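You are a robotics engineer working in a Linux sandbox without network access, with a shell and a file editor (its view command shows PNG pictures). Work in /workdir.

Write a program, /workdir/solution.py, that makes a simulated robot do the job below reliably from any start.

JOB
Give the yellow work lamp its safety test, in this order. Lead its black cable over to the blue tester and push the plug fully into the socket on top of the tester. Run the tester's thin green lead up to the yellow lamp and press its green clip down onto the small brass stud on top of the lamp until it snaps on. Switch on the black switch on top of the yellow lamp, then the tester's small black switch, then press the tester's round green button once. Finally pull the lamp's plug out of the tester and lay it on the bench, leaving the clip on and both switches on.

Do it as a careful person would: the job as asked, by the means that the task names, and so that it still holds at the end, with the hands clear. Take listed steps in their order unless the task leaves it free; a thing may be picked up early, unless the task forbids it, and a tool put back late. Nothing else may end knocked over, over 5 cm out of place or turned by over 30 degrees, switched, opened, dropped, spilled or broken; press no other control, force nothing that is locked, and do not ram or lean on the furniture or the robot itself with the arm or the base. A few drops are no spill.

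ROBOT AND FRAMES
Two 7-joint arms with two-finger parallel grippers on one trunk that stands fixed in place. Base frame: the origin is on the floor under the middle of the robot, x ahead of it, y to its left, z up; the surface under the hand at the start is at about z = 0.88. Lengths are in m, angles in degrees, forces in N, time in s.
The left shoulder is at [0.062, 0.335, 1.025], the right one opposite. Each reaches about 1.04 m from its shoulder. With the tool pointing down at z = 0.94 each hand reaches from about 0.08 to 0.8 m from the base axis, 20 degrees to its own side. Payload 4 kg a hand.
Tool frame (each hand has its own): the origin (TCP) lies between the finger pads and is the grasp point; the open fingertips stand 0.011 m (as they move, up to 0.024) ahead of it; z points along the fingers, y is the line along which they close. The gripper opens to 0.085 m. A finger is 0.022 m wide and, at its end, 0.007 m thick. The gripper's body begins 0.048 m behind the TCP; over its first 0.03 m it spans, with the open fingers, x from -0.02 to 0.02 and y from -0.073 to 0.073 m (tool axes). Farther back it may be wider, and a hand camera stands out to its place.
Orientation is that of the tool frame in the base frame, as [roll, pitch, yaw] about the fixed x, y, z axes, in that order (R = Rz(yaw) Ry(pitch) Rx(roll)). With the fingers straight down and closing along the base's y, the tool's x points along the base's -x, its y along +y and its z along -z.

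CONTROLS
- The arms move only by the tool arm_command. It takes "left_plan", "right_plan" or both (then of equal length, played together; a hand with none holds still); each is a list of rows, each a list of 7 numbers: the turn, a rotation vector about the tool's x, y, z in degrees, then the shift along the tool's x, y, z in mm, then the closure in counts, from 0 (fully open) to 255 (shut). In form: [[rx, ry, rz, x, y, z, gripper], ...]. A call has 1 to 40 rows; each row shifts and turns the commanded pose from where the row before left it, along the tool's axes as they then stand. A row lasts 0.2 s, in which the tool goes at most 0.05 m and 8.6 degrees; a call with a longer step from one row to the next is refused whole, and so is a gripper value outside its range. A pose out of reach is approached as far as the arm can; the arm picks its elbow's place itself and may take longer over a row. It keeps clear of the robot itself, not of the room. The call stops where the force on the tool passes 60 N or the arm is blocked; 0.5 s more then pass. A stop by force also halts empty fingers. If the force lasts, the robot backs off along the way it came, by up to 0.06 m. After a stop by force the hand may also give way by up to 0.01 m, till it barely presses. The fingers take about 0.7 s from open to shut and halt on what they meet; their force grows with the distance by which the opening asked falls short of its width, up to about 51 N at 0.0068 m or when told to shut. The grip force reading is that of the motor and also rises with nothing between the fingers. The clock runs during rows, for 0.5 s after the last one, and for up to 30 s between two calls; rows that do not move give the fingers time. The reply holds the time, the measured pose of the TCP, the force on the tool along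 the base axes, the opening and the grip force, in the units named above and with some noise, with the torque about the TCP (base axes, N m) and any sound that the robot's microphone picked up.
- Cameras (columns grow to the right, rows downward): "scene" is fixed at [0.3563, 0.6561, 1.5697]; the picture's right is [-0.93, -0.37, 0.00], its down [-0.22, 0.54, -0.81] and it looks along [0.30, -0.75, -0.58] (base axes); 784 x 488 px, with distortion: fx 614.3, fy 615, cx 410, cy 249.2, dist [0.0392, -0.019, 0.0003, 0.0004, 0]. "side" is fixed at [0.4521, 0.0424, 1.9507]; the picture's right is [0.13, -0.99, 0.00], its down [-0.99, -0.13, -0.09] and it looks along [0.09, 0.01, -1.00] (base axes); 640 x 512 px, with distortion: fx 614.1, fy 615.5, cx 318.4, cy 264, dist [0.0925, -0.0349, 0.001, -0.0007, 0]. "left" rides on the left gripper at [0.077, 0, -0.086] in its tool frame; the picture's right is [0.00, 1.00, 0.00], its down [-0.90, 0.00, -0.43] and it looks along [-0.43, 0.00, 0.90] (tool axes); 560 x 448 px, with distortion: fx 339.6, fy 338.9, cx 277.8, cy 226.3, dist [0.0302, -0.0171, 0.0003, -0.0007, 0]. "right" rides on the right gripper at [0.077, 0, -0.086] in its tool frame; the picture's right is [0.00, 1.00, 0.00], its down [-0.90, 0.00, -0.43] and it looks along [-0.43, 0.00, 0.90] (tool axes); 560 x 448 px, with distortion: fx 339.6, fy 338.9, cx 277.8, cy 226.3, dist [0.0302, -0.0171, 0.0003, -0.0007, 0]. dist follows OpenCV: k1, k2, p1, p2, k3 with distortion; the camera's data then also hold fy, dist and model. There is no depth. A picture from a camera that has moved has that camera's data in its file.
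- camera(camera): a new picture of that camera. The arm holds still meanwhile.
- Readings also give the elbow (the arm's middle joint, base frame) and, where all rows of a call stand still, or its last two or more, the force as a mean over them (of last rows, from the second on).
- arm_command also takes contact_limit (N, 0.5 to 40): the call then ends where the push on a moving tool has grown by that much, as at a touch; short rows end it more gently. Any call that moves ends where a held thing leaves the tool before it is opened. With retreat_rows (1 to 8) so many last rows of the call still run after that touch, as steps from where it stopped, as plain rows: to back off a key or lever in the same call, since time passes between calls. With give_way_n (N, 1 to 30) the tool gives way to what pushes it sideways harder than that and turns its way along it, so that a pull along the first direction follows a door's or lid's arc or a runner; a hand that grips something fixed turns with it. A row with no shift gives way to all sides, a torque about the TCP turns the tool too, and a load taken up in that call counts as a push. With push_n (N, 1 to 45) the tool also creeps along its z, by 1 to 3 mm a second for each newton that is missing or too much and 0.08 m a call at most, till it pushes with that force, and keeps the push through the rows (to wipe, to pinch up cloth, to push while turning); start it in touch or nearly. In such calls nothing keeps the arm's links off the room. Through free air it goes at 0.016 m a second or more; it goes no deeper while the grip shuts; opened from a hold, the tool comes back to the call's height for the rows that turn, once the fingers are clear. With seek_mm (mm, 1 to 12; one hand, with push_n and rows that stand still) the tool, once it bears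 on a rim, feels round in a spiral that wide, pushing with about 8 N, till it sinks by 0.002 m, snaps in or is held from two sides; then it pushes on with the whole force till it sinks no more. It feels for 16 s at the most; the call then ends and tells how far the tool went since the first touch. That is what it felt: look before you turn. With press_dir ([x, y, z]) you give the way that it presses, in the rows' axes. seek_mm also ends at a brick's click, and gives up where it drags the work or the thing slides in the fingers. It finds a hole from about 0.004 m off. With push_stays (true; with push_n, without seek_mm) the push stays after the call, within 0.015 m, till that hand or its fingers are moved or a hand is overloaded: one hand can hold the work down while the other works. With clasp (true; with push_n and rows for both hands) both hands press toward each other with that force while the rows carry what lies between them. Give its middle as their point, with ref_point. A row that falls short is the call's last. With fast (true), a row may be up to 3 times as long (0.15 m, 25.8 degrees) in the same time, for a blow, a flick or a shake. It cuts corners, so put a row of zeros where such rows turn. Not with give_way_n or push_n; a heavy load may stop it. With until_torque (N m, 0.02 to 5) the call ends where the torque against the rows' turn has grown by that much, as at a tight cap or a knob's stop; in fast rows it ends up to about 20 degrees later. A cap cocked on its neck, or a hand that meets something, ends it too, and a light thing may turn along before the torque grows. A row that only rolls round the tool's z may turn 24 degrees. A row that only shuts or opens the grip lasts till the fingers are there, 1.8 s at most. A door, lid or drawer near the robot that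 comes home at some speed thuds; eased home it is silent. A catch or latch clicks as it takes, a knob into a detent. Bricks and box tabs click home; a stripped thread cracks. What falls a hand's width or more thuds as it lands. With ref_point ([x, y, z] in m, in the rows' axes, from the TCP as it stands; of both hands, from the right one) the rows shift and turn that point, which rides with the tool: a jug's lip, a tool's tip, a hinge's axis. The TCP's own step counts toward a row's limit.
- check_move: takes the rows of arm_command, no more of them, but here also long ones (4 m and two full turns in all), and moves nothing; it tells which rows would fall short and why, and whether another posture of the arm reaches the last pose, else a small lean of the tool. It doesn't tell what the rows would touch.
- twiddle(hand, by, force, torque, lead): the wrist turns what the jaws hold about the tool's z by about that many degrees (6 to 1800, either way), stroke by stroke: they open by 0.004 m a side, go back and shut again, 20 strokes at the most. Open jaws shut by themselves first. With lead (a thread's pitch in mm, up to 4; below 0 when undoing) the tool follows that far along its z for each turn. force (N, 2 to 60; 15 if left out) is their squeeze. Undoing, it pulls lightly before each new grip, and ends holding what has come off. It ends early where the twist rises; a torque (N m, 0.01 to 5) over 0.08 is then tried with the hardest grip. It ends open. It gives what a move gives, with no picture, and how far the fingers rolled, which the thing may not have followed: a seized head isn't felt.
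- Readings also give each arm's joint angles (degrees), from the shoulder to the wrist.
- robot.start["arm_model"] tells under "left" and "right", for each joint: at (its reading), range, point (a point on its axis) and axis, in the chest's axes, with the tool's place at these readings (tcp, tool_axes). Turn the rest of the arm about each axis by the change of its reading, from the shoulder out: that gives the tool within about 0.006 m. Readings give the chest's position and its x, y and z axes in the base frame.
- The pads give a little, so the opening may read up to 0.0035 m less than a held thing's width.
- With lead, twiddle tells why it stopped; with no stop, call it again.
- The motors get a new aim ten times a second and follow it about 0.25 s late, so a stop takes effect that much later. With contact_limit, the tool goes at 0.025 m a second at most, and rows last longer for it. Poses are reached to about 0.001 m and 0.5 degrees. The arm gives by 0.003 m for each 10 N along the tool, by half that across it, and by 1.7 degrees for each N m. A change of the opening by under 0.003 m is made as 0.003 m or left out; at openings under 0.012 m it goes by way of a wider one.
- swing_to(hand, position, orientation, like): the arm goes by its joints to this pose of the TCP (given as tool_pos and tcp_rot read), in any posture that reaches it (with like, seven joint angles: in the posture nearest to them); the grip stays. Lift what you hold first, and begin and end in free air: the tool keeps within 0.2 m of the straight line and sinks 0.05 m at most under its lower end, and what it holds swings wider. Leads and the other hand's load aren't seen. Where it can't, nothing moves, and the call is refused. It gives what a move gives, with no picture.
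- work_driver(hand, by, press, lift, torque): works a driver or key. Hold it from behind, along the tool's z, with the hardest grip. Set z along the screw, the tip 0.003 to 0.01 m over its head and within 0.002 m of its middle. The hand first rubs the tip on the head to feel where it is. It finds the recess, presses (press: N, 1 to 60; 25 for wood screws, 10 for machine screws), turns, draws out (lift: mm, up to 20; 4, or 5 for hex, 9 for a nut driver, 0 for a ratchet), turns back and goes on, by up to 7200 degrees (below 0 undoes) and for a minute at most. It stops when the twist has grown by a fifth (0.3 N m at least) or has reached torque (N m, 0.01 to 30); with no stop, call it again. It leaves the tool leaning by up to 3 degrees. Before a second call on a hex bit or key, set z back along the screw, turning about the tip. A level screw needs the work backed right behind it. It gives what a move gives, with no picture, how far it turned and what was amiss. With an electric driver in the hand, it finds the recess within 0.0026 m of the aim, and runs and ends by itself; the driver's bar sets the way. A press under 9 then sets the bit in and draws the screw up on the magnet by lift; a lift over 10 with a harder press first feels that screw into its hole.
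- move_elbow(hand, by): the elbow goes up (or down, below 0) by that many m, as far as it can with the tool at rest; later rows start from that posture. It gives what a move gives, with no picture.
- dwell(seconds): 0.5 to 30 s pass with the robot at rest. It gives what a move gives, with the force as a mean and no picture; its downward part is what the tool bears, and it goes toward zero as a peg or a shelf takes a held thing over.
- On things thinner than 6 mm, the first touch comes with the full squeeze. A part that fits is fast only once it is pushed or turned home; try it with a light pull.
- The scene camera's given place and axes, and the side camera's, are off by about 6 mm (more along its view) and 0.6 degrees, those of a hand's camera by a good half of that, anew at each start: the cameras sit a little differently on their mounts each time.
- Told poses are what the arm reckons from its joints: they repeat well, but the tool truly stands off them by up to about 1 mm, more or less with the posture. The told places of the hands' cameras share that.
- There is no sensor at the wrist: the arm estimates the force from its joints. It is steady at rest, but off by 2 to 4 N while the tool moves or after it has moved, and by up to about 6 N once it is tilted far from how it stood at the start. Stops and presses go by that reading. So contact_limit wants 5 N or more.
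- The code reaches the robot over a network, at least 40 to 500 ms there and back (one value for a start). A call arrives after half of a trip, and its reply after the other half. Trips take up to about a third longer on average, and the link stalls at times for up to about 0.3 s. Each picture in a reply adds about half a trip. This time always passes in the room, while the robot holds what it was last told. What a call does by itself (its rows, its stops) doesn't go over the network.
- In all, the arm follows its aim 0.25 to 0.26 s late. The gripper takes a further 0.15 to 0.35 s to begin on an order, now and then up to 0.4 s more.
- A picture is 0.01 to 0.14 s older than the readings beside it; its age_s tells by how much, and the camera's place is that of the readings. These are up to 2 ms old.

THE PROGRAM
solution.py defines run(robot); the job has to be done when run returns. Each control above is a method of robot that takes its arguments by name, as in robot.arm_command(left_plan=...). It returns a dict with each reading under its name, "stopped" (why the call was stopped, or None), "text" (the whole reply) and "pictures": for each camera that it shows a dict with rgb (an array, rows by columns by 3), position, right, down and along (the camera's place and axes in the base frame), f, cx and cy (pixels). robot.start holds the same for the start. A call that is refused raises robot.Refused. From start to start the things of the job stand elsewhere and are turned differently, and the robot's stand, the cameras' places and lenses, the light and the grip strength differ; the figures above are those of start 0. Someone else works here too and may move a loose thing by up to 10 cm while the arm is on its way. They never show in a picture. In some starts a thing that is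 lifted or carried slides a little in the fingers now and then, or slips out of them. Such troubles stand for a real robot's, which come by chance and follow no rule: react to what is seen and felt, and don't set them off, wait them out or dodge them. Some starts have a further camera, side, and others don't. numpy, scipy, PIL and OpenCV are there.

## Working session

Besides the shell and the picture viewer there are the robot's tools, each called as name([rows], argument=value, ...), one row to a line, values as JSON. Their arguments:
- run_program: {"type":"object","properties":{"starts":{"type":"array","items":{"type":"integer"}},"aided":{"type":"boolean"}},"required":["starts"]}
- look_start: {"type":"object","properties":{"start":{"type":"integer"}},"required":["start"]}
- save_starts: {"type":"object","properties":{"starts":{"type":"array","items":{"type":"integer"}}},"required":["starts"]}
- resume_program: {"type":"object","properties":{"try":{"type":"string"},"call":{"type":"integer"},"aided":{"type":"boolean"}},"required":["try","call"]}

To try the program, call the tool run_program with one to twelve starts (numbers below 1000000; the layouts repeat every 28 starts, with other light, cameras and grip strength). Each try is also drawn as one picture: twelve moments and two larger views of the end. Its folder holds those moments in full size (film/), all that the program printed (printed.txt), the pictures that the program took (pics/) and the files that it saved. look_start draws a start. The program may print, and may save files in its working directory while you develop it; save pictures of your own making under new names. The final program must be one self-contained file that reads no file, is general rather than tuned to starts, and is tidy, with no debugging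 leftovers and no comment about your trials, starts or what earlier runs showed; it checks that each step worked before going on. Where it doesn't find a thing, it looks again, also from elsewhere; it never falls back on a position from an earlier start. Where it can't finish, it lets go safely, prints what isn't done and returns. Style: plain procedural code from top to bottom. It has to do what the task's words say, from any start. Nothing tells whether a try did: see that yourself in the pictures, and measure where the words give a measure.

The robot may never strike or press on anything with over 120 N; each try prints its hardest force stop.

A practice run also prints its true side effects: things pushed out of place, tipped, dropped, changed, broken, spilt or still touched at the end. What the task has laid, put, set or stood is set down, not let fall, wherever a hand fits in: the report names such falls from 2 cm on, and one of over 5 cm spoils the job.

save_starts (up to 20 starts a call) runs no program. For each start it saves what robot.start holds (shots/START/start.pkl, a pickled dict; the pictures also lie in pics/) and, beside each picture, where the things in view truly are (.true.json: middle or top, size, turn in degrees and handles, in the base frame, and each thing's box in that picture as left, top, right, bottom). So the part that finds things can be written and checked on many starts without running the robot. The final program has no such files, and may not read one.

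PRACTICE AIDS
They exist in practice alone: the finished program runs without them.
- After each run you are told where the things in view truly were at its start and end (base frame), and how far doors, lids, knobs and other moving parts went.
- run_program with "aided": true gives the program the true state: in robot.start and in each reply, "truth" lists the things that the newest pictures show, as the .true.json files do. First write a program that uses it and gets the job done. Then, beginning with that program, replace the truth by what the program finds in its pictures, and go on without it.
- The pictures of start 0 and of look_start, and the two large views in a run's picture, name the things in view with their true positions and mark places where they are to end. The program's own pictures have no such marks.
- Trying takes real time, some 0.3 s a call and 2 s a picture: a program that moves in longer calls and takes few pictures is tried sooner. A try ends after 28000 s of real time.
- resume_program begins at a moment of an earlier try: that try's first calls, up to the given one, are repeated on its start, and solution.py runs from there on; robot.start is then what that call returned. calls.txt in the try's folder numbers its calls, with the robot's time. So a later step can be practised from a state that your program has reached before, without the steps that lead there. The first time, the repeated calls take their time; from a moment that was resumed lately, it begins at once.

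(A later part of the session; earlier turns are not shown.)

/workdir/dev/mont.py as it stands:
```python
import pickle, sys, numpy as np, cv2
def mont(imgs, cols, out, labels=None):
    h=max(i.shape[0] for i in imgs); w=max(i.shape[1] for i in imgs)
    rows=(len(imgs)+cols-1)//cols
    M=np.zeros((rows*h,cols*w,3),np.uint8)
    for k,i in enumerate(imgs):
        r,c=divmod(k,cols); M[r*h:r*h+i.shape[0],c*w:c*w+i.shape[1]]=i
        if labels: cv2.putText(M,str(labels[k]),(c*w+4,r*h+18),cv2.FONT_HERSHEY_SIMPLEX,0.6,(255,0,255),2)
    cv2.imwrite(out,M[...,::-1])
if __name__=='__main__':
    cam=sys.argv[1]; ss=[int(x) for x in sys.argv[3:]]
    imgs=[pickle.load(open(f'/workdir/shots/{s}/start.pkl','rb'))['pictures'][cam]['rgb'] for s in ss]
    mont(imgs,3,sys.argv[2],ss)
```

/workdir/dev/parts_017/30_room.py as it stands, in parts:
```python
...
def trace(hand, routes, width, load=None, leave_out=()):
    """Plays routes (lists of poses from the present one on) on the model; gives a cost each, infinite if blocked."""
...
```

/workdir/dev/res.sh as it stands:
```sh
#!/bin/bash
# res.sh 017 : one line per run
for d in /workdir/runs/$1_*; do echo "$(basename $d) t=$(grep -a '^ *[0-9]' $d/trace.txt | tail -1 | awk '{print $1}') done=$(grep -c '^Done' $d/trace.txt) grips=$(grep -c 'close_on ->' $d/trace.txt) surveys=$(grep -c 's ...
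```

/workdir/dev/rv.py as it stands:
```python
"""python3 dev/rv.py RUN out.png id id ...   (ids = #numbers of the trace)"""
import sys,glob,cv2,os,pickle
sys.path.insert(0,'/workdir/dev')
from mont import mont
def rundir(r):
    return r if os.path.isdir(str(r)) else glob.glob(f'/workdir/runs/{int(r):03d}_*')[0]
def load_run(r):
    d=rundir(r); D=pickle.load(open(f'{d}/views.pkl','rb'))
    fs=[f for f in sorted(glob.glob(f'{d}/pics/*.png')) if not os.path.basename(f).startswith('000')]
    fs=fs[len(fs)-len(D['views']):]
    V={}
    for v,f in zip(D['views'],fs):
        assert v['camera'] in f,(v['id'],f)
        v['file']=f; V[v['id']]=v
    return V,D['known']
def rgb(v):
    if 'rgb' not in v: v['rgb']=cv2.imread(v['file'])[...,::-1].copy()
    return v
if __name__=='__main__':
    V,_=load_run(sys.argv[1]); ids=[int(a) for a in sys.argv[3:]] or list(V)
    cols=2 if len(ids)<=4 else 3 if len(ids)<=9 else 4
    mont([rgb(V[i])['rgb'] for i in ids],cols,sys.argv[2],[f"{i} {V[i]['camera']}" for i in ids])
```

run_program(starts=[35,38,47,32,48,39,44,43], aided=true)

```text
start 35: the program ran to its end; ended at 734 s after 326 calls; force stops 0; side effects: none; picture: runs/028_start35/film.png
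truly, at the start (base frame, m): yellow task lamp plug middle [0.822, 0.161, 0.902], turned -116.0 degrees; test outlet on top of the appliance tester middle [0.55, -0.195, 0.958], turned 90.0 degrees; yellow task lamp middle [0.55, 0.272, 0.967], turned 169.0 degrees; yellow task lamp switch middle [0.551, 0.277, 1.06], turned to -0.0 degrees (shut 0.0, open 60.0); appliance tester power switch middle [0.515, -0.035, 0.95], turned to -0.0 degrees (shut 0.0, open 60.0); appliance tester test button middle [0.52, -0.09, 0.944], slid to -0.0 (shut 0.0, open 0.004); voltage pen switch middle [0.367, -0.333, 0.908], turned to -0.0 degrees (shut 0.0, open 60.0); voltage pen middle [0.357, -0.385, 0.891], turned 170.0 degrees; heat gun dial middle [0.455, -0.6, 1.095], turned to 0.0 degrees (shut 0.0, open 120.0); electrician bench second drawer middle [0.476, -0.312, 0.762], slid to 0.0 (shut 0.0, open 0.34); earth test lead middle [0.409, -0.034, 0.883]; heat gun lead middle [0.712, -0.528, 1.041]; green earth clip middle [0.47, 0.12, 0.897], turned -90.0 degrees; red task lamp switch middle [0.595, 0.43, 1.06], turned to -0.0 degrees (shut 0.0, open 60.0); white flex offcut middle [0.332, 0.025, 0.883]; ceiling rose middle [0.71, 0.31, 1.467], turned -89.0 degrees
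truly, at the end (base frame, m): yellow task lamp plug middle [0.803, 0.001, 0.901], turned -11.0 degrees; test outlet on top of the appliance tester middle [0.55, -0.195, 0.958], turned 90.0 degrees; yellow task lamp middle [0.55, 0.272, 0.967], turned 169.0 degrees; yellow task lamp switch middle [0.549, 0.267, 1.06], turned to 59.7 degrees (shut 0.0, open 60.0); appliance tester power switch middle [0.525, -0.035, 0.95], turned to 60.0 degrees (shut 0.0, open 60.0); appliance tester test button middle [0.52, -0.09, 0.944], slid to -0.0 (shut 0.0, open 0.004); green earth clip middle [0.511, 0.28, 1.071], turned -86.0 degrees; red task lamp switch middle [0.595, 0.43, 1.06], turned to -0.0 degrees (shut 0.0, open 60.0); heat gun dial middle [0.455, -0.6, 1.095], turned to 0.0 degrees (shut 0.0, open 120.0); ceiling rose middle [0.71, 0.31, 1.467], turned -89.0 degrees; red task lamp middle [0.6, 0.43, 0.967], turned -90.0 degrees; cross screwdriver middle [0.703, -0.25, 1.465], turned -92.0 degrees; voltage pen switch middle [0.367, -0.333, 0.908], turned to -0.0 degrees (shut 0.0, open 60.0); voltage pen middle [0.357, -0.385, 0.891], turned 170.0 degrees; heat gun lead middle [0.712, -0.528, 1.041]; earth test lead middle [0.4, 0.151, 0.912]
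truly, parts that move: yellow task lamp switch turns from 0 (shut) to 60 (open) degrees: -0 at the start, -0 to 59.7 on the way, 59.7 at the end; appliance tester power switch turns from 0 (shut) to 60 (open) degrees: -0 at the start, -0 to 60 on the way, 60 at the end; appliance tester test button slides from 0 (shut) to 4 (open) mm: -0 at the start, -0 to 2.7 on the way, -0 at the end; voltage pen switch turns from 0 (shut) to 60 (open) degrees: -0 at the start, -0 to -0 on the way, -0 at the end; heat gun dial turns from 0 (shut) to 120 (open) degrees: 0 at the start, 0 to 0 on the way, 0 at the end; electrician bench second drawer slides from 0 (shut) to 340 (open) mm: 0 at the start, 0 to 0 on the way, 0 at the end; red task lamp switch turns from 0 (shut) to 60 (open) degrees: -0 at the start, -0 to -0 on the way, -0 at the end; electrician bench first drawer slides from 0 (shut) to 340 (open) mm: 0 at the start, 0 to 0 on the way, 0 at the end
Done: find the tester and the lamp
Done: plug the lamp into the tester
Done: snap the clip onto the stud
Done: switch the lamp on
Done: switch the tester on
Done: press the test button
Not done: unplug the lamp and lay the plug on the bench
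Not done: see that the clip and both switches are still on

start 38: the program ran to its end; ended at 274 s after 132 calls; force stops 0; side effects: none; picture: runs/028_start38/film.png
truly, at the start (base frame, m): yellow task lamp plug middle [0.792, -0.186, 0.9], turned -58.0 degrees; test outlet on top of the appliance tester middle [0.6, -0.245, 0.958], turned 90.0 degrees; yellow task lamp middle [0.555, 0.208, 0.967], turned 13.0 degrees; yellow task lamp switch middle [0.556, 0.203, 1.06], turned to -0.0 degrees (shut 0.0, open 60.0); appliance tester power switch middle [0.565, -0.085, 0.95], turned to -0.0 degrees (shut 0.0, open 60.0); appliance tester test button middle [0.57, -0.14, 0.944], slid to -0.0 (shut 0.0, open 0.004); white flex offcut middle [0.382, -0.025, 0.883]; earth test lead middle [0.459, -0.084, 0.883]; red task lamp switch middle [0.645, 0.38, 1.06], turned to -0.0 degrees (shut 0.0, open 60.0); green earth clip middle [0.52, 0.07, 0.897], turned -90.0 degrees; voltage pen switch middle [0.417, -0.383, 0.908], turned to -0.0 degrees (shut 0.0, open 60.0)
truly, at the end (base frame, m): yellow task lamp plug middle [0.8, -0.178, 0.903], turned 122.0 degrees; test outlet on top of the appliance tester middle [0.6, -0.245, 0.958], turned 90.0 degrees; yellow task lamp middle [0.555, 0.208, 0.967], turned 13.0 degrees; yellow task lamp switch middle [0.554, 0.213, 1.06], turned to 60.0 degrees (shut 0.0, open 60.0); appliance tester power switch middle [0.575, -0.085, 0.95], turned to 60.0 degrees (shut 0.0, open 60.0); appliance tester test button middle [0.57, -0.14, 0.944], slid to -0.0 (shut 0.0, open 0.004); green earth clip middle [0.594, 0.217, 1.071], turned -12.0 degrees; red task lamp switch middle [0.645, 0.38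, 1.06], turned to -0.0 degrees (shut 0.0, open 60.0); heat gun dial middle [0.505, -0.65, 1.095], turned to 0.0 degrees (shut 0.0, open 120.0); voltage pen switch middle [0.417, -0.383, 0.908], turned to -0.0 degrees (shut 0.0, open 60.0); red task lamp middle [0.65, 0.38, 0.967], turned -90.0 degrees; voltage pen middle [0.407, -0.435, 0.891], turned 170.0 degrees; cross screwdriver middle [0.753, -0.3, 1.465], turned -92.0 degrees; ceiling rose middle [0.76, 0.26, 1.467], turned -89.0 degrees; ceiling rose middle [0.76, 0.16, 1.467], turned -88.0 degrees
truly, parts that move: yellow task lamp switch turns from 0 (shut) to 60 (open) degrees: -0 at the start, -0 to 60 on the way, 60 at the end; appliance tester power switch turns from 0 (shut) to 60 (open) degrees: -0 at the start, -0 to 60 on the way, 60 at the end; appliance tester test button slides from 0 (shut) to 4 (open) mm: -0 at the start, -0 to 3.6 on the way, -0 at the end; red task lamp switch turns from 0 (shut) to 60 (open) degrees: -0 at the start, -0 to -0 on the way, -0 at the end; voltage pen switch turns from 0 (shut) to 60 (open) degrees: -0 at the start, -0 to -0 on the way, -0 at the end; heat gun dial turns from 0 (shut) to 120 (open) degrees: 0 at the start, 0 to 0 on the way, 0 at the end; electrician bench second drawer slides from 0 (shut) to 340 (open) mm: 0 at the start, 0 to 0 on the way, 0 at the end; electrician bench first drawer slides from 0 (shut) to 340 (open) mm: 0 at the start, 0 to 0 on the way, 0 at the end
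Done: find the tester and the lamp
Done: plug the lamp into the tester
Done: snap the clip onto the stud
Done: switch the lamp on
Done: switch the tester on
Done: press the test button
Done: unplug the lamp and lay the plug on the bench
Done: see that the clip and both switches are still on

start 47: the program ran to its end; ended at 356 s after 195 calls; force stops 0; side effects: none; picture: runs/028_start47/film.png
truly, at the start (base frame, m): yellow task lamp plug middle [0.792, 0.241, 0.902], turned 73.0 degrees; test outlet on top of the appliance tester middle [0.55, -0.195, 0.958], turned 90.0 degrees; yellow task lamp middle [0.746, 0.103, 0.967], turned -162.0 degrees; yellow task lamp switch middle [0.744, 0.108, 1.06], turned to -0.0 degrees (shut 0.0, open 60.0); appliance tester power switch middle [0.515, -0.035, 0.95], turned to -0.0 degrees (shut 0.0, open 60.0); appliance tester test button middle [0.52, -0.09, 0.944], slid to -0.0 (shut 0.0, open 0.004); cross screwdriver middle [0.703, -0.25, 1.465], turned -92.0 degrees; voltage pen switch middle [0.367, -0.333, 0.908], turned to -0.0 degrees (shut 0.0, open 60.0); earth test lead middle [0.409, -0.034, 0.883]; hank of earth sleeving middle [0.717, -0.045, 1.461], turned -90.0 degrees; white flex offcut middle [0.332, 0.025, 0.883]; voltage pen middle [0.357, -0.385, 0.891], turned 170.0 degrees
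truly, at the end (base frame, m): yellow task lamp plug middle [0.677, -0.12, 0.902], turned 132.0 degrees; test outlet on top of the appliance tester middle [0.55, -0.195, 0.958], turned 90.0 degrees; yellow task lamp middle [0.724, 0.057, 0.967], turned -140.0 degrees; yellow task lamp switch middle [0.727, 0.053, 1.06], turned to 60.0 degrees (shut 0.0, open 60.0); appliance tester power switch middle [0.525, -0.035, 0.95], turned to 60.0 degrees (shut 0.0, open 60.0); appliance tester test button middle [0.52, -0.09, 0.944], slid to -0.0 (shut 0.0, open 0.004); red task lamp switch middle [0.595, 0.43, 1.06], turned to -0.0 degrees (shut 0.0, open 60.0); heat gun dial middle [0.455, -0.6, 1.095], turned to 0.0 degrees (shut 0.0, open 120.0); ceiling rose middle [0.71, 0.31, 1.467], turned -89.0 degrees; ceiling rose middle [0.71, 0.41, 1.467], turned -89.0 degrees; red task lamp middle [0.6, 0.43, 0.967], turned -90.0 degrees; cross screwdriver middle [0.703, -0.25, 1.465], turned -92.0 degrees; voltage pen switch middle [0.367, -0.333, 0.908], turned to -0.0 degrees (shut 0.0, open 60.0); ceiling rose middle [0.71, 0.21, 1.467], turned -88.0 degrees; voltage pen middle [0.357, -0.385, 0.891], turned 170.0 degrees; heat gun lead middle [0.712, -0.528, 1.041]
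truly, parts that move: yellow task lamp switch turns from 0 (shut) to 60 (open) degrees: -0 at the start, -0 to 60 on the way, 60 at the end; appliance tester power switch turns from 0 (shut) to 60 (open) degrees: -0 at the start, -0 to 60 on the way, 60 at the end; appliance tester test button slides from 0 (shut) to 4 (open) mm: -0 at the start, -0 to 3.6 on the way, -0 at the end; voltage pen switch turns from 0 (shut) to 60 (open) degrees: -0 at the start, -0 to -0 on the way, -0 at the end; red task lamp switch turns from 0 (shut) to 60 (open) degrees: -0 at the start, -0 to -0 on the way, -0 at the end; heat gun dial turns from 0 (shut) to 120 (open) degrees: 0 at the start, 0 to 0 on the way, 0 at the end; electrician bench first drawer slides from 0 (shut) to 340 (open) mm: 0 at the start, 0 to 0 on the way, 0 at the end; electrician bench second drawer slides from 0 (shut) to 340 (open) mm: 0 at the start, 0 to 0 on the way, 0 at the end
Done: find the tester and the lamp
Done: plug the lamp into the tester
Done: snap the clip onto the stud
Done: switch the lamp on
Done: switch the tester on
Done: press the test button
Done: unplug the lamp and lay the plug on the bench
Done: see that the clip and both switches are still on

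start 32: the program ran to its end; ended at 493 s after 240 calls; force stops 0; side effects: none; picture: runs/028_start32/film.png
truly, at the start (base frame, m): yellow task lamp plug middle [0.752, 0.047, 0.902], turned 173.0 degrees; test outlet on top of the appliance tester middle [0.55, -0.145, 0.958], turned 90.0 degrees; yellow task lamp middle [0.614, 0.165, 0.967], turned -173.0 degrees; yellow task lamp switch middle [0.613, 0.17, 1.06], turned to -0.0 degrees (shut 0.0, open 60.0); appliance tester power switch middle [0.515, 0.015, 0.95], turned to -0.0 degrees (shut 0.0, open 60.0); appliance tester test button middle [0.52, -0.04, 0.944], slid to -0.0 (shut 0.0, open 0.004); voltage pen switch middle [0.367, -0.283, 0.908], turned to -0.0 degrees (shut 0.0, open 60.0); heat gun dial middle [0.455, -0.55, 1.095], turned to 0.0 degrees (shut 0.0, open 120.0); voltage pen middle [0.357, -0.335, 0.891], turned 170.0 degrees; heat gun lead middle [0.712, -0.478, 1.041]; electrician bench second drawer middle [0.476, -0.262, 0.762], slid to 0.0 (shut 0.0, open 0.34); green earth clip middle [0.47, 0.17, 0.897], turned -90.0 degrees; white flex offcut middle [0.332, 0.075, 0.883]; ceiling rose middle [0.71, 0.26, 1.467], turned -88.0 degrees; earth test lead middle [0.409, 0.016, 0.883]
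truly, at the end (base frame, m): yellow task lamp plug middle [0.719, -0.025, 0.901], turned 77.0 degrees; test outlet on top of the appliance tester middle [0.55, -0.145, 0.958], turned 90.0 degrees; yellow task lamp middle [0.638, 0.14, 0.967], turned -172.0 degrees; yellow task lamp switch middle [0.639, 0.135, 1.06], turned to 60.0 degrees (shut 0.0, open 60.0); appliance tester power switch middle [0.525, 0.015, 0.95], turned to 60.0 degrees (shut 0.0, open 60.0); appliance tester test button middle [0.52, -0.04, 0.944], slid to -0.0 (shut 0.0, open 0.004); heat gun dial middle [0.455, -0.55, 1.095], turned to 0.0 degrees (shut 0.0, open 120.0); red task lamp switch middle [0.595, 0.48, 1.06], turned to -0.0 degrees (shut 0.0, open 60.0); ceiling rose middle [0.71, 0.36, 1.467], turned -89.0 degrees; green earth clip middle [0.599, 0.134, 1.071], turned -90.0 degrees; ceiling rose middle [0.71, 0.26, 1.467], turned -88.0 degrees; red task lamp middle [0.6, 0.48, 0.967], turned -90.0 degrees; voltage pen switch middle [0.367, -0.283, 0.908], turned to -0.0 degrees (shut 0.0, open 60.0); cross screwdriver middle [0.703, -0.2, 1.465], turned -92.0 degrees; voltage pen middle [0.357, -0.335, 0.891], turned 170.0 degrees; heat gun lead middle [0.712, -0.478, 1.041]
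truly, parts that move: yellow task lamp switch turns from 0 (shut) to 60 (open) degrees: -0 at the start, -0 to 60 on the way, 60 at the end; appliance tester power switch turns from 0 (shut) to 60 (open) degrees: -0 at the start, -0 to 60 on the way, 60 at the end; appliance tester test button slides from 0 (shut) to 4 (open) mm: -0 at the start, -0 to 3.1 on the way, -0 at the end; voltage pen switch turns from 0 (shut) to 60 (open) degrees: -0 at the start, -0 to -0 on the way, -0 at the end; heat gun dial turns from 0 (shut) to 120 (open) degrees: 0 at the start, 0 to 0 on the way, 0 at the end; electrician bench second drawer slides from 0 (shut) to 340 (open) mm: 0 at the start, 0 to 0 on the way, 0 at the end; red task lamp switch turns from 0 (shut) to 60 (open) degrees: -0 at the start, -0 to -0 on the way, -0 at the end; electrician bench first drawer slides from 0 (shut) to 340 (open) mm: 0 at the start, 0 to 0 on the way, 0 at the end
Done: find the tester and the lamp
Done: plug the lamp into the tester
Done: snap the clip onto the stud
Done: switch the lamp on
Done: switch the tester on
Done: press the test button
Done: unplug the lamp and lay the plug on the bench
Done: see that the clip and both switches are still on

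start 48: the program ran to its end; ended at 342 s after 162 calls; force stops 0; side effects: none; picture: runs/028_start48/film.png
truly, at the start (base frame, m): yellow task lamp plug middle [0.742, 0.139, 0.898], turned -145.0 degrees; test outlet on top of the appliance tester middle [0.55, -0.245, 0.958], turned 90.0 degrees; yellow task lamp middle [0.765, 0.007, 0.967], turned -55.0 degrees; yellow task lamp switch middle [0.761, 0.004, 1.06], turned to -0.0 degrees (shut 0.0, open 60.0); appliance tester power switch middle [0.515, -0.085, 0.95], turned to -0.0 degrees (shut 0.0, open 60.0); appliance tester test button middle [0.52, -0.14, 0.944], slid to -0.0 (shut 0.0, open 0.004); red task lamp switch middle [0.595, 0.38, 1.06], turned to -0.0 degrees (shut 0.0, open 60.0); ceiling rose middle [0.71, 0.16, 1.467], turned -88.0 degrees; green earth clip middle [0.47, 0.07, 0.897], turned -90.0 degrees; voltage pen switch middle [0.367, -0.382, 0.908], turned to -0.0 degrees (shut 0.0, open 60.0); earth test lead middle [0.409, -0.084, 0.883]; ceiling rose middle [0.71, 0.26, 1.467], turned -89.0 degrees; white flex offcut middle [0.332, -0.025, 0.883]; cross screwdriver middle [0.703, -0.3, 1.465], turned -92.0 degrees; hank of earth sleeving middle [0.717, 0.025, 1.461], turned -90.0 degrees; hank of earth sleeving middle [0.717, -0.095, 1.461], turned -90.0 degrees
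truly, at the end (base frame, m): yellow task lamp plug middle [0.714, -0.125, 0.909], turned 99.0 degrees; test outlet on top of the appliance tester middle [0.55, -0.245, 0.958], turned 90.0 degrees; yellow task lamp middle [0.759, -0.013, 0.967], turned -40.0 degrees; yellow task lamp switch middle [0.756, -0.017, 1.06], turned to -0.0 degrees (shut 0.0, open 60.0); appliance tester power switch middle [0.515, -0.085, 0.95], turned to -0.0 degrees (shut 0.0, open 60.0); appliance tester test button middle [0.52, -0.14, 0.944], slid to -0.0 (shut 0.0, open 0.004); red task lamp switch middle [0.595, 0.38, 1.06], turned to -0.0 degrees (shut 0.0, open 60.0); heat gun dial middle [0.456, -0.65, 1.095], turned to 0.0 degrees (shut 0.0, open 120.0); ceiling rose middle [0.71, 0.36, 1.467], turned -89.0 degrees; cross screwdriver middle [0.703, -0.3, 1.465], turned -92.0 degrees; red task lamp middle [0.6, 0.38, 0.967], turned -90.0 degrees; ceiling rose middle [0.71, 0.26, 1.467], turned -89.0 degrees; voltage pen switch middle [0.367, -0.382, 0.908], turned to -0.0 degrees (shut 0.0, open 60.0); voltage pen middle [0.358, -0.435, 0.891], turned 170.0 degrees; ceiling rose middle [0.71, 0.16, 1.467], turned -88.0 degrees; heat gun lead middle [0.712, -0.578, 1.041]
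truly, parts that move: yellow task lamp switch turns from 0 (shut) to 60 (open) degrees: -0 at the start, -0 to -0 on the way, -0 at the end; appliance tester power switch turns from 0 (shut) to 60 (open) degrees: -0 at the start, -0 to -0 on the way, -0 at the end; appliance tester test button slides from 0 (shut) to 4 (open) mm: -0 at the start, -0 to -0 on the way, -0 at the end; red task lamp switch turns from 0 (shut) to 60 (open) degrees: -0 at the start, -0 to -0 on the way, -0 at the end; voltage pen switch turns from 0 (shut) to 60 (open) degrees: -0 at the start, -0 to -0 on the way, -0 at the end; heat gun dial turns from 0 (shut) to 120 (open) degrees: 0 at the start, 0 to 0 on the way, 0 at the end; electrician bench first drawer slides from 0 (shut) to 340 (open) mm: 0 at the start, 0 to 0 on the way, 0 at the end; electrician bench second drawer slides from 0 (shut) to 340 (open) mm: 0 at the start, 0 to 0 on the way, 0 at the end
Done: find the tester and the lamp
Not done: plug the lamp into the tester
Not done: snap the clip onto the stud
Not done: switch the lamp on
Not done: switch the tester on
Not done: press the test button
Not done: unplug the lamp and lay the plug on the bench
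Not done: see that the clip and both switches are still on

start 39: the program ran to its end; ended at 418 s after 196 calls; force stops 0; side effects: none; picture: runs/028_start39/film.png
truly, at the start (base frame, m): yellow task lamp plug middle [0.918, -0.083, 0.902], turned -173.0 degrees; test outlet on top of the appliance tester middle [0.65, -0.245, 0.958], turned 90.0 degrees; yellow task lamp middle [0.882, 0.081, 0.967], turned 83.0 degrees; yellow task lamp switch middle [0.887, 0.08, 1.06], turned to -0.0 degrees (shut 0.0, open 60.0); appliance tester power switch middle [0.615, -0.085, 0.95], turned to -0.0 degrees (shut 0.0, open 60.0); appliance tester test button middle [0.62, -0.14, 0.944], slid to -0.0 (shut 0.0, open 0.004); red task lamp switch middle [0.695, 0.38, 1.06], turned to -0.0 degrees (shut 0.0, open 60.0); red task lamp middle [0.7, 0.38, 0.967], turned -90.0 degrees; green earth clip middle [0.57, 0.07, 0.897], turned -90.0 degrees; white flex offcut middle [0.432, -0.025, 0.883]; earth test lead middle [0.509, -0.084, 0.883]; voltage pen switch middle [0.467, -0.383, 0.908], turned to -0.0 degrees (shut 0.0, open 60.0)
truly, at the end (base frame, m): yellow task lamp plug middle [0.847, -0.116, 0.9], turned -109.0 degrees; test outlet on top of the appliance tester middle [0.65, -0.245, 0.958], turned 90.0 degrees; yellow task lamp middle [0.884, 0.08, 0.967], turned 95.0 degrees; yellow task lamp switch middle [0.879, 0.079, 1.06], turned to 60.0 degrees (shut 0.0, open 60.0); appliance tester power switch middle [0.625, -0.085, 0.95], turned to 60.0 degrees (shut 0.0, open 60.0); appliance tester test button middle [0.62, -0.14, 0.944], slid to -0.0 (shut 0.0, open 0.004); red task lamp switch middle [0.695, 0.38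, 1.06], turned to -0.0 degrees (shut 0.0, open 60.0); voltage pen switch middle [0.467, -0.383, 0.908], turned to -0.0 degrees (shut 0.0, open 60.0); voltage pen middle [0.457, -0.435, 0.891], turned 170.0 degrees; red task lamp middle [0.7, 0.38, 0.967], turned -90.0 degrees; cross screwdriver middle [0.803, -0.3, 1.465], turned -92.0 degrees; ceiling rose middle [0.81, 0.26, 1.467], turned -89.0 degrees
truly, parts that move: yellow task lamp switch turns from 0 (shut) to 60 (open) degrees: -0 at the start, -0 to 60 on the way, 60 at the end; appliance tester power switch turns from 0 (shut) to 60 (open) degrees: -0 at the start, -0 to 60 on the way, 60 at the end; appliance tester test button slides from 0 (shut) to 4 (open) mm: -0 at the start, -0 to 3.6 on the way, -0 at the end; red task lamp switch turns from 0 (shut) to 60 (open) degrees: -0 at the start, -0 to -0 on the way, -0 at the end; voltage pen switch turns from 0 (shut) to 60 (open) degrees: -0 at the start, -0 to -0 on the way, -0 at the end; electrician bench second drawer slides from 0 (shut) to 340 (open) mm: 0 at the start, 0 to 0 on the way, 0 at the end; electrician bench first drawer slides from 0 (shut) to 340 (open) mm: 0 at the start, 0 to 0 on the way, 0 at the end
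Done: find the tester and the lamp
Done: plug the lamp into the tester
Done: snap the clip onto the stud
Done: switch the lamp on
Done: switch the tester on
Done: press the test button
Done: unplug the lamp and lay the plug on the bench
Done: see that the clip and both switches are still on

start 44: the program ran to its end; ended at 594 s after 263 calls; force stops 0; side effects: none; picture: runs/028_start44/film.png
truly, at the start (base frame, m): yellow task lamp plug middle [0.748, 0.105, 0.902], turned 11.0 degrees; test outlet on top of the appliance tester middle [0.65, -0.195, 0.958], turned 90.0 degrees; yellow task lamp middle [0.867, 0.073, 0.967], turned 110.0 degrees; yellow task lamp switch middle [0.872, 0.075, 1.06], turned to -0.0 degrees (shut 0.0, open 60.0); appliance tester power switch middle [0.615, -0.035, 0.95], turned to -0.0 degrees (shut 0.0, open 60.0); appliance tester test button middle [0.62, -0.09, 0.944], slid to -0.0 (shut 0.0, open 0.004); voltage pen switch middle [0.467, -0.333, 0.908], turned to -0.0 degrees (shut 0.0, open 60.0); voltage pen middle [0.457, -0.385, 0.891], turned 170.0 degrees; earth test lead middle [0.509, -0.034, 0.883]; electrician bench second drawer middle [0.576, -0.312, 0.762], slid to 0.0 (shut 0.0, open 0.34); white flex offcut middle [0.432, 0.025, 0.883]
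truly, at the end (base frame, m): yellow task lamp plug middle [0.842, -0.075, 0.905], turned 65.0 degrees; test outlet on top of the appliance tester middle [0.65, -0.195, 0.958], turned 90.0 degrees; yellow task lamp middle [0.868, 0.074, 0.967], turned 116.0 degrees; yellow task lamp switch middle [0.863, 0.072, 1.06], turned to 60.0 degrees (shut 0.0, open 60.0); appliance tester power switch middle [0.625, -0.035, 0.95], turned to 60.0 degrees (shut 0.0, open 60.0); appliance tester test button middle [0.62, -0.09, 0.944], slid to -0.0 (shut 0.0, open 0.004); heat gun dial middle [0.555, -0.6, 1.095], turned to 0.0 degrees (shut 0.0, open 120.0); red task lamp switch middle [0.695, 0.43, 1.06], turned to -0.0 degrees (shut 0.0, open 60.0); voltage pen switch middle [0.467, -0.333, 0.908], turned to -0.0 degrees (shut 0.0, open 60.0); voltage pen middle [0.457, -0.385, 0.891], turned 170.0 degrees; red task lamp middle [0.7, 0.43, 0.967], turned -90.0 degrees; box of cable clips middle [0.797, -0.442, 1.472], turned -92.0 degrees; cross screwdriver middle [0.803, -0.25, 1.465], turned -92.0 degrees
truly, parts that move: yellow task lamp switch turns from 0 (shut) to 60 (open) degrees: -0 at the start, -0 to 60 on the way, 60 at the end; appliance tester power switch turns from 0 (shut) to 60 (open) degrees: -0 at the start, -0 to 60 on the way, 60 at the end; appliance tester test button slides from 0 (shut) to 4 (open) mm: -0 at the start, -0 to 2.6 on the way, -0 at the end; voltage pen switch turns from 0 (shut) to 60 (open) degrees: -0 at the start, -0 to -0 on the way, -0 at the end; electrician bench second drawer slides from 0 (shut) to 340 (open) mm: 0 at the start, 0 to 0 on the way, 0 at the end; red task lamp switch turns from 0 (shut) to 60 (open) degrees: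 -0 at the start, -0 to -0 on the way, -0 at the end; electrician bench first drawer slides from 0 (shut) to 340 (open) mm: 0 at the start, 0 to 0 on the way, 0 at the end; heat gun dial turns from 0 (shut) to 120 (open) degrees: 0 at the start, 0 to 0 on the way, 0 at the end
Done: find the tester and the lamp
Done: plug the lamp into the tester
Done: snap the clip onto the stud
Done: switch the lamp on
Done: switch the tester on
Done: press the test button
Done: unplug the lamp and lay the plug on the bench
Done: see that the clip and both switches are still on

start 43: the program ran to its end; ended at 269 s after 135 calls; force stops 0; side effects: none; picture: runs/028_start43/film.png
truly, at the start (base frame, m): yellow task lamp plug middle [0.796, 0.187, 0.902], turned -40.0 degrees; test outlet on top of the appliance tester middle [0.6, -0.245, 0.958], turned 90.0 degrees; yellow task lamp middle [0.718, 0.075, 0.967], turned 167.0 degrees; yellow task lamp switch middle [0.719, 0.08, 1.06], turned to -0.0 degrees (shut 0.0, open 60.0); appliance tester power switch middle [0.565, -0.085, 0.95], turned to -0.0 degrees (shut 0.0, open 60.0); appliance tester test button middle [0.57, -0.14, 0.944], slid to -0.0 (shut 0.0, open 0.004); voltage pen switch middle [0.417, -0.383, 0.908], turned to -0.0 degrees (shut 0.0, open 60.0); voltage pen middle [0.407, -0.435, 0.891], turned 170.0 degrees; heat gun dial middle [0.505, -0.65, 1.095], turned to 0.0 degrees (shut 0.0, open 120.0); earth test lead middle [0.459, -0.084, 0.883]; white flex offcut middle [0.382, -0.025, 0.883]; electrician bench second drawer middle [0.526, -0.362, 0.762], slid to 0.0 (shut 0.0, open 0.34); red task lamp switch middle [0.645, 0.38, 1.06], turned to -0.0 degrees (shut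 0.0, open 60.0); green earth clip middle [0.52, 0.07, 0.897], turned -90.0 degrees
truly, at the end (base frame, m): yellow task lamp plug middle [0.6, -0.245, 0.979], turned 90.0 degrees; test outlet on top of the appliance tester middle [0.6, -0.245, 0.958], turned 90.0 degrees; yellow task lamp middle [0.715, 0.043, 0.967], turned -168.0 degrees; yellow task lamp switch middle [0.714, 0.048, 1.06], turned to -0.0 degrees (shut 0.0, open 60.0); appliance tester power switch middle [0.565, -0.085, 0.95], turned to -0.0 degrees (shut 0.0, open 60.0); appliance tester test button middle [0.57, -0.14, 0.944], slid to -0.0 (shut 0.0, open 0.004); red task lamp switch middle [0.645, 0.38, 1.06], turned to -0.0 degrees (shut 0.0, open 60.0); heat gun dial middle [0.505, -0.65, 1.095], turned to 0.0 degrees (shut 0.0, open 120.0); voltage pen switch middle [0.417, -0.383, 0.908], turned to -0.0 degrees (shut 0.0, open 60.0); red task lamp middle [0.65, 0.38, 0.967], turned -90.0 degrees; voltage pen middle [0.407, -0.435, 0.891], turned 170.0 degrees; ceiling rose middle [0.76, 0.36, 1.467], turned -89.0 degrees; ceiling rose middle [0.76, 0.26, 1.467], turned -89.0 degrees; ceiling rose middle [0.76, 0.16, 1.467], turned -88.0 degrees; earth test lead middle [0.52, -0.094, 0.925]
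truly, parts that move: yellow task lamp switch turns from 0 (shut) to 60 (open) degrees: -0 at the start, -0 to -0 on the way, -0 at the end; appliance tester power switch turns from 0 (shut) to 60 (open) degrees: -0 at the start, -0 to -0 on the way, -0 at the end; appliance tester test button slides from 0 (shut) to 4 (open) mm: -0 at the start, -0 to -0 on the way, -0 at the end; voltage pen switch turns from 0 (shut) to 60 (open) degrees: -0 at the start, -0 to -0 on the way, -0 at the end; heat gun dial turns from 0 (shut) to 120 (open) degrees: 0 at the start, 0 to 0 on the way, 0 at the end; electrician bench second drawer slides from 0 (shut) to 340 (open) mm: 0 at the start, 0 to 0 on the way, 0 at the end; red task lamp switch turns from 0 (shut) to 60 (open) degrees: -0 at the start, -0 to -0 on the way, -0 at the end; electrician bench first drawer slides from 0 (shut) to 340 (open) mm: 0 at the start, 0 to 0 on the way, 0 at the end
Done: find the tester and the lamp
Done: plug the lamp into the tester
Done: snap the clip onto the stud
Not done: switch the lamp on
Not done: switch the tester on
Not done: press the test button
Not done: unplug the lamp and lay the plug on the bench
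Not done: see that the clip and both switches are still on
```

```bash
cd /workdir && dev/res.sh 028 && python3 dev/grips.py runs/028_start* | cut -c1-170
```

```text
028_start32 t=492.5 done=8 grips=4 surveys=4 levers=2 stops=0 
028_start35 t=733.7 done=6 grips=6 surveys=5 levers=2 stops=1 
028_start38 t=273.6 done=8 grips=3 surveys=1 levers=2 stops=0 
028_start39 t=418.2 done=8 grips=3 surveys=2 levers=2 stops=0 
028_start43 t=268.8 done=3 grips=4 surveys=2 levers=0 stops=0 
028_start44 t=593.4 done=8 grips=4 surveys=5 levers=2 stops=2 
028_start47 t=355.5 done=8 grips=3 surveys=3 levers=2 stops=0 
028_start48 t=341.9 done=1 grips=1 surveys=5 levers=0 stops=0 
runs/028_start32
  60s r SIDES [-180,-30,-90] w['0.0581'] False  [0.752,0.047,0.902] y173 t1
  92s l ENDS [180,-40,180] w['0.0625'] True  [0.765,0.053,0.902] y178 t0 push:T insert:T
  161s l clip  w['0.0218'] True   snap:T
  254s r SIDES [180,-20,-90] w['0.0588'] True  [0.55,-0.145,0.979] y90 t0 pull:T lay:N S S S
runs/028_start35
  57s l SIDES [180,-40,90] w['0.0361'] True  [0.822,0.161,0.902] y-116 t0 push:T insert:T press:N
  151s l clip  w['0.022'] True   lay:N S
  206s l clip  w['0.0448'] True   snap:T
  379s r SIDES [180,-10,90] w['0.0581'] False  [0.55,-0.195,0.979] y-90 t0
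  420s r SIDES [180,-20,90] w['0.0589'] False  [0.55,-0.195,0.979] y-90 t0
  459s r ENDS [180,-40,180] w['0.0627'] True  [0.55,-0.195,0.979] y-90 t1 pull:T lay:N S S S
runs/028_start38
  50s r SIDES [180,-10,-90] w['0.0359'] True  [0.792,-0.186,0.9] y-58 t27 push:T insert:T
  120s l clip  w['0.0219'] True   snap:T
  222s r SIDES [180,-20,-90] w['0.0583'] True  [0.6,-0.245,0.979] y90 t1 pull:T lay:N
runs/028_start39
  57s r ENDS [180,-40,180] w['0.04'] True  [0.918,-0.083,0.902] y-173 t2 push:F push:F push:F push:F insert:F lay:N S press:N
  266s l clip  w['0.0221'] True   snap:T
  366s r SIDES [180,-30,90] w['0.0588'] True  [0.65,-0.245,0.979] y-90 t0 pull:T lay:N
runs/028_start43
  50s l NECK [165,0,90] w['0.0103'] True  [0.796,0.187,0.902] y-40 t1 insert:F lay:N S
  115s r SIDES [180,10,-90] w['0.0588'] True  [0.535,0.058,0.903] y-91 t2 push:T insert:T
  187s r clip  w['0.0449'] False  
  230s r clip  w['0.0223'] True   snap:T
runs/028_start44
  59s l SIDES [-180,-40,-90] w['0.0359'] True  [0.748,0.105,0.902] y11 t0 push:T insert:T
  128s l clip  w['0.0222'] True   snap:F lay:N S
  186s l clip  w['0.0218'] True   snap:T
  287s r SIDES [-180,-30,-90] w['0.0589'] True  [0.65,-0.195,0.979] y90 t0 pull:T lay:N S S S
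runs/028_start47
  46s l SIDES [-180,-30,-90] w['0.0584'] True  [0.792,0.241,0.902] y73 t8 push:T insert:T
  112s l clip  w['0.0224'] True   snap:T
  206s r SIDES [180,-10,-90] w['0.0584'] True  [0.55,-0.195,0.979] y90 t0 pull:T lay:N S S
runs/028_start48
  60s r NECK [-148.4,17.2,-79.7] w['0.0112'] True  [0.742,0.139,0.898] y-145 t70 insert:F lay:N S S S S
```

```bash
cd /workdir && cat > dev/sec.sh <<'EOF'
#!/bin/bash
# sec.sh RUN from-regex [lines] : part of a trace, without the routine lines
awk "/$2/{f=1} f" runs/$1/trace.txt | grep -v "${SKIP:-travel \|socket_is\|likely\|move_ \|swing\|map_cable\|cable_near\|ELBOW\|stud_ev}" | sed -e 's/, /,/g' -e 's/\.0\([],]\)/\1/g' -e 's/  */ /g' -e "s/stopped in row/STOP/" -e 's/ q \[[^]]*\]//' | cut -c1-${W:-170} | head -${3:-40}
EOF
chmod +x dev/sec.sh; SKIP="travel \|socket_is\|move_ \|swing\|ELBOW\|arm_c" dev/sec.sh 028_start43 "Done: snap" 14; echo; SKIP="travel \|socket_is\|move_ \|swing\|ELBOW\|arm_c\|fit \|cable" dev/sec.sh 028_start32 "pull_plug ->" 26
```

```text
Done: snap the clip onto the stud
 257.7 switch_on lamp
 257.7 switch_on -> False cpu 1.7
Not done: switch the lamp on
Not done: switch the tester on
Not done: press the test button
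Not done: unplug the lamp and lay the plug on the bench
Not done: see that the clip and both switches are still on

 266.3 pull_plug -> True
 266.3 #134 pic right plug [0.55,-0.148,1.033] y90.0 t0 lamp [0.638,0.14,0.967] y-172.0 t0 clip [0.599,0.134,1.071] y-90.0 t0
 266.3 check_hold right plug (v134)
 266.3 check_hold -> None
 266.3 lay_down right plug
 266.3 best_goal right plug (([[448.5,142.3,911.1] [0,0,0]],3.792),([[448.5,142.3,911.1] [0,0,45]],3.089),([[448.5,142.3,911.1] [0,0,90]],2.667)..60) -> [[748.7,-37.5,911
 277.8 lay_down -> None cpu 0.6
 277.8 find_loose plug
 279.6 #141 pic right plug [0.724,-0.013,0.899] y46.0 t68 lamp [0.638,0.14,0.967] y-172.0 t0 clip [0.599,0.134,1.071] y-90.0 t0
 282.5 #143 pic right plug [0.721,-0.016,0.899] y60.0 t65 lamp [0.638,0.14,0.967] y-172.0 t0 clip [0.599,0.134,1.071] y-90.0 t0
 282.5 likely_places (v141,v143) black [0.898,0.911,0.96,0.989] -> ([[685,5,989] [0,0,0]],[[695,100,911] [0,0,0]],[[655,15,911] [0,0,0]])
 282.5 pose_in (v141,v143) plug [0.685,0.005,0.989] -> ([[685.4,11.2,981.9] [23.1,-4.5,-165.7]],0.288) cpu 1.3
 282.5 pose_in (v141,v143) plug [0.695,0.1,0.911] -> ([[698.5,117.8,884.9] [31,4.2,-174.5]],0.382) cpu 1.1
 282.5 pose_in (v141,v143) plug [0.655,0.015,0.911] -> ([[653.1,16.6,904.7] [-84.1,3.4,89.8]],0.175) cpu 1.1
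 282.5 survey 0.000
 290.8 #145 pic scene plug [0.721,-0.016,0.899] y60.0 t65 lamp [0.638,0.14,0.967] y-172.0 t0 clip [0.599,0.134,1.071] y-90.0 t0
 290.8 #146 pic side plug [0.721,-0.016,0.899] y60.0 t65 lamp [0.638,0.14,0.967] y-172.0 t0 clip [0.599,0.134,1.071] y-90.0 t0
 294.6 #148 pic left plug [0.721,-0.016,0.899] y60.0 t65 lamp [0.638,0.14,0.967] y-172.0 t0 clip [0.599,0.134,1.071] y-90.0 t0
 294.6 #149 pic right plug [0.721,-0.016,0.899] y60.0 t65 lamp [0.638,0.14,0.967] y-172.0 t0 clip [0.599,0.134,1.071] y-90.0 t0
 298.2 #151 pic left plug [0.721,-0.016,0.899] y60.0 t65 lamp [0.638,0.14,0.967] y-172.0 t0 clip [0.599,0.134,1.071] y-90.0 t0
 298.2 #152 pic right plug [0.721,-0.016,0.899] y60.0 t65 lamp [0.638,0.14,0.967] y-172.0 t0 clip [0.599,0.134,1.071] y-90.0 t0
 300.6 #154 pic left plug [0.721,-0.016,0.899] y60.0 t65 lamp [0.638,0.14,0.967] y-172.0 t0 clip [0.599,0.134,1.071] y-90.0 t0
 300.6 #155 pic right plug [0.721,-0.016,0.899] y60.0 t65 lamp [0.638,0.14,0.967] y-172.0 t0 clip [0.599,0.134,1.071] y-90.0 t0
 303.0 #157 pic left plug [0.721,-0.016,0.899] y60.0 t65 lamp [0.638,0.14,0.967] y-172.0 t0 clip [0.599,0.134,1.071] y-90.0 t0
 303.0 #158 pic right plug [0.721,-0.016,0.899] y60.0 t65 lamp [0.638,0.14,0.967] y-172.0 t0 clip [0.599,0.134,1.071] y-90.0 t0
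 304.9 find_lamp (v145,v146,v148..10)
```

```bash
cd /workdir && for r in 35 44 47 48; do echo $r $(grep -a " pic " runs/028_start$r/trace.txt | awk '{print $2}' | tr -d '#' | tail -1) $(awk '/lay_down -> /{n=0} {if(/ pic (left|right)/ && n<2){n++; a[n]=$2}} END{print a[1],a[2]}' runs/028_start$r/trace.txt); done; cat > dev/mv.py <<'EOF'
"""python3 dev/mv.py out.png RUN:id,id RUN:id ...  montage over runs; options via env: G=gamma, S=cell width"""
import sys,os; sys.path.insert(0,'/workdir/dev')
from rv import *
import numpy as np
ims=[];labs=[];S=int(os.environ.get('S',420))
for a in sys.argv[2:]:
    r,ids=a.split(':'); V,_=load_run('/workdir/runs/'+r)
    for i in map(int,ids.split(',')):
        im=rgb(V[i])['rgb']; im=(255*(im/255.)**float(os.environ.get('G',0.8))).astype('uint8')
        ims.append(cv2.resize(im,(S,S*4//5),interpolation=cv2.INTER_AREA)); labs.append(f"{r[4:]} {i}")
mont(ims,int(os.environ.get('C',2 if len(ims)<=4 else 3 if len(ims) in (5,6,9) else 4)),sys.argv[1],labs)
EOF
```

```text
35 322 #220 #222
44 262 #149 #152
47 194 #129 #131
48 157 #42 #43
```

```bash
cd /workdir && python3 dev/mv.py /tmp/a.png 028_start32:141,143 028_start35:220,222 028_start44:149,152 028_start47:129,131; grep -a "#220 \|#222 " runs/028_start35/trace.txt | cut -c1-90;  grep -a "#149 \|#152 " runs/028_start44/trace.txt | cut -c1-90; grep -a "#129 \|#131 " runs/028_start47/trace.txt | cut -c1-90
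```

```text
 489.4      #220 pic right plug [0.803, 0.001, 0.901] y-11.0 t98 lamp [0.55, 0.272, 0.967]
 493.1      #222 pic right plug [0.803, 0.001, 0.901] y-11.0 t98 lamp [0.55, 0.272, 0.967]
 316.1      #149 pic right plug [0.842, -0.075, 0.905] y65.0 t90 lamp [0.868, 0.074, 0.967
 322.1      #152 pic right plug [0.842, -0.075, 0.905] y65.0 t90 lamp [0.868, 0.074, 0.967
 231.3      #129 pic right plug [0.671, -0.107, 0.9] y128.0 t27 lamp [0.724, 0.057, 0.967]
 233.8      #131 pic right plug [0.674, -0.125, 0.899] y76.0 t65 lamp [0.724, 0.057, 0.967
```

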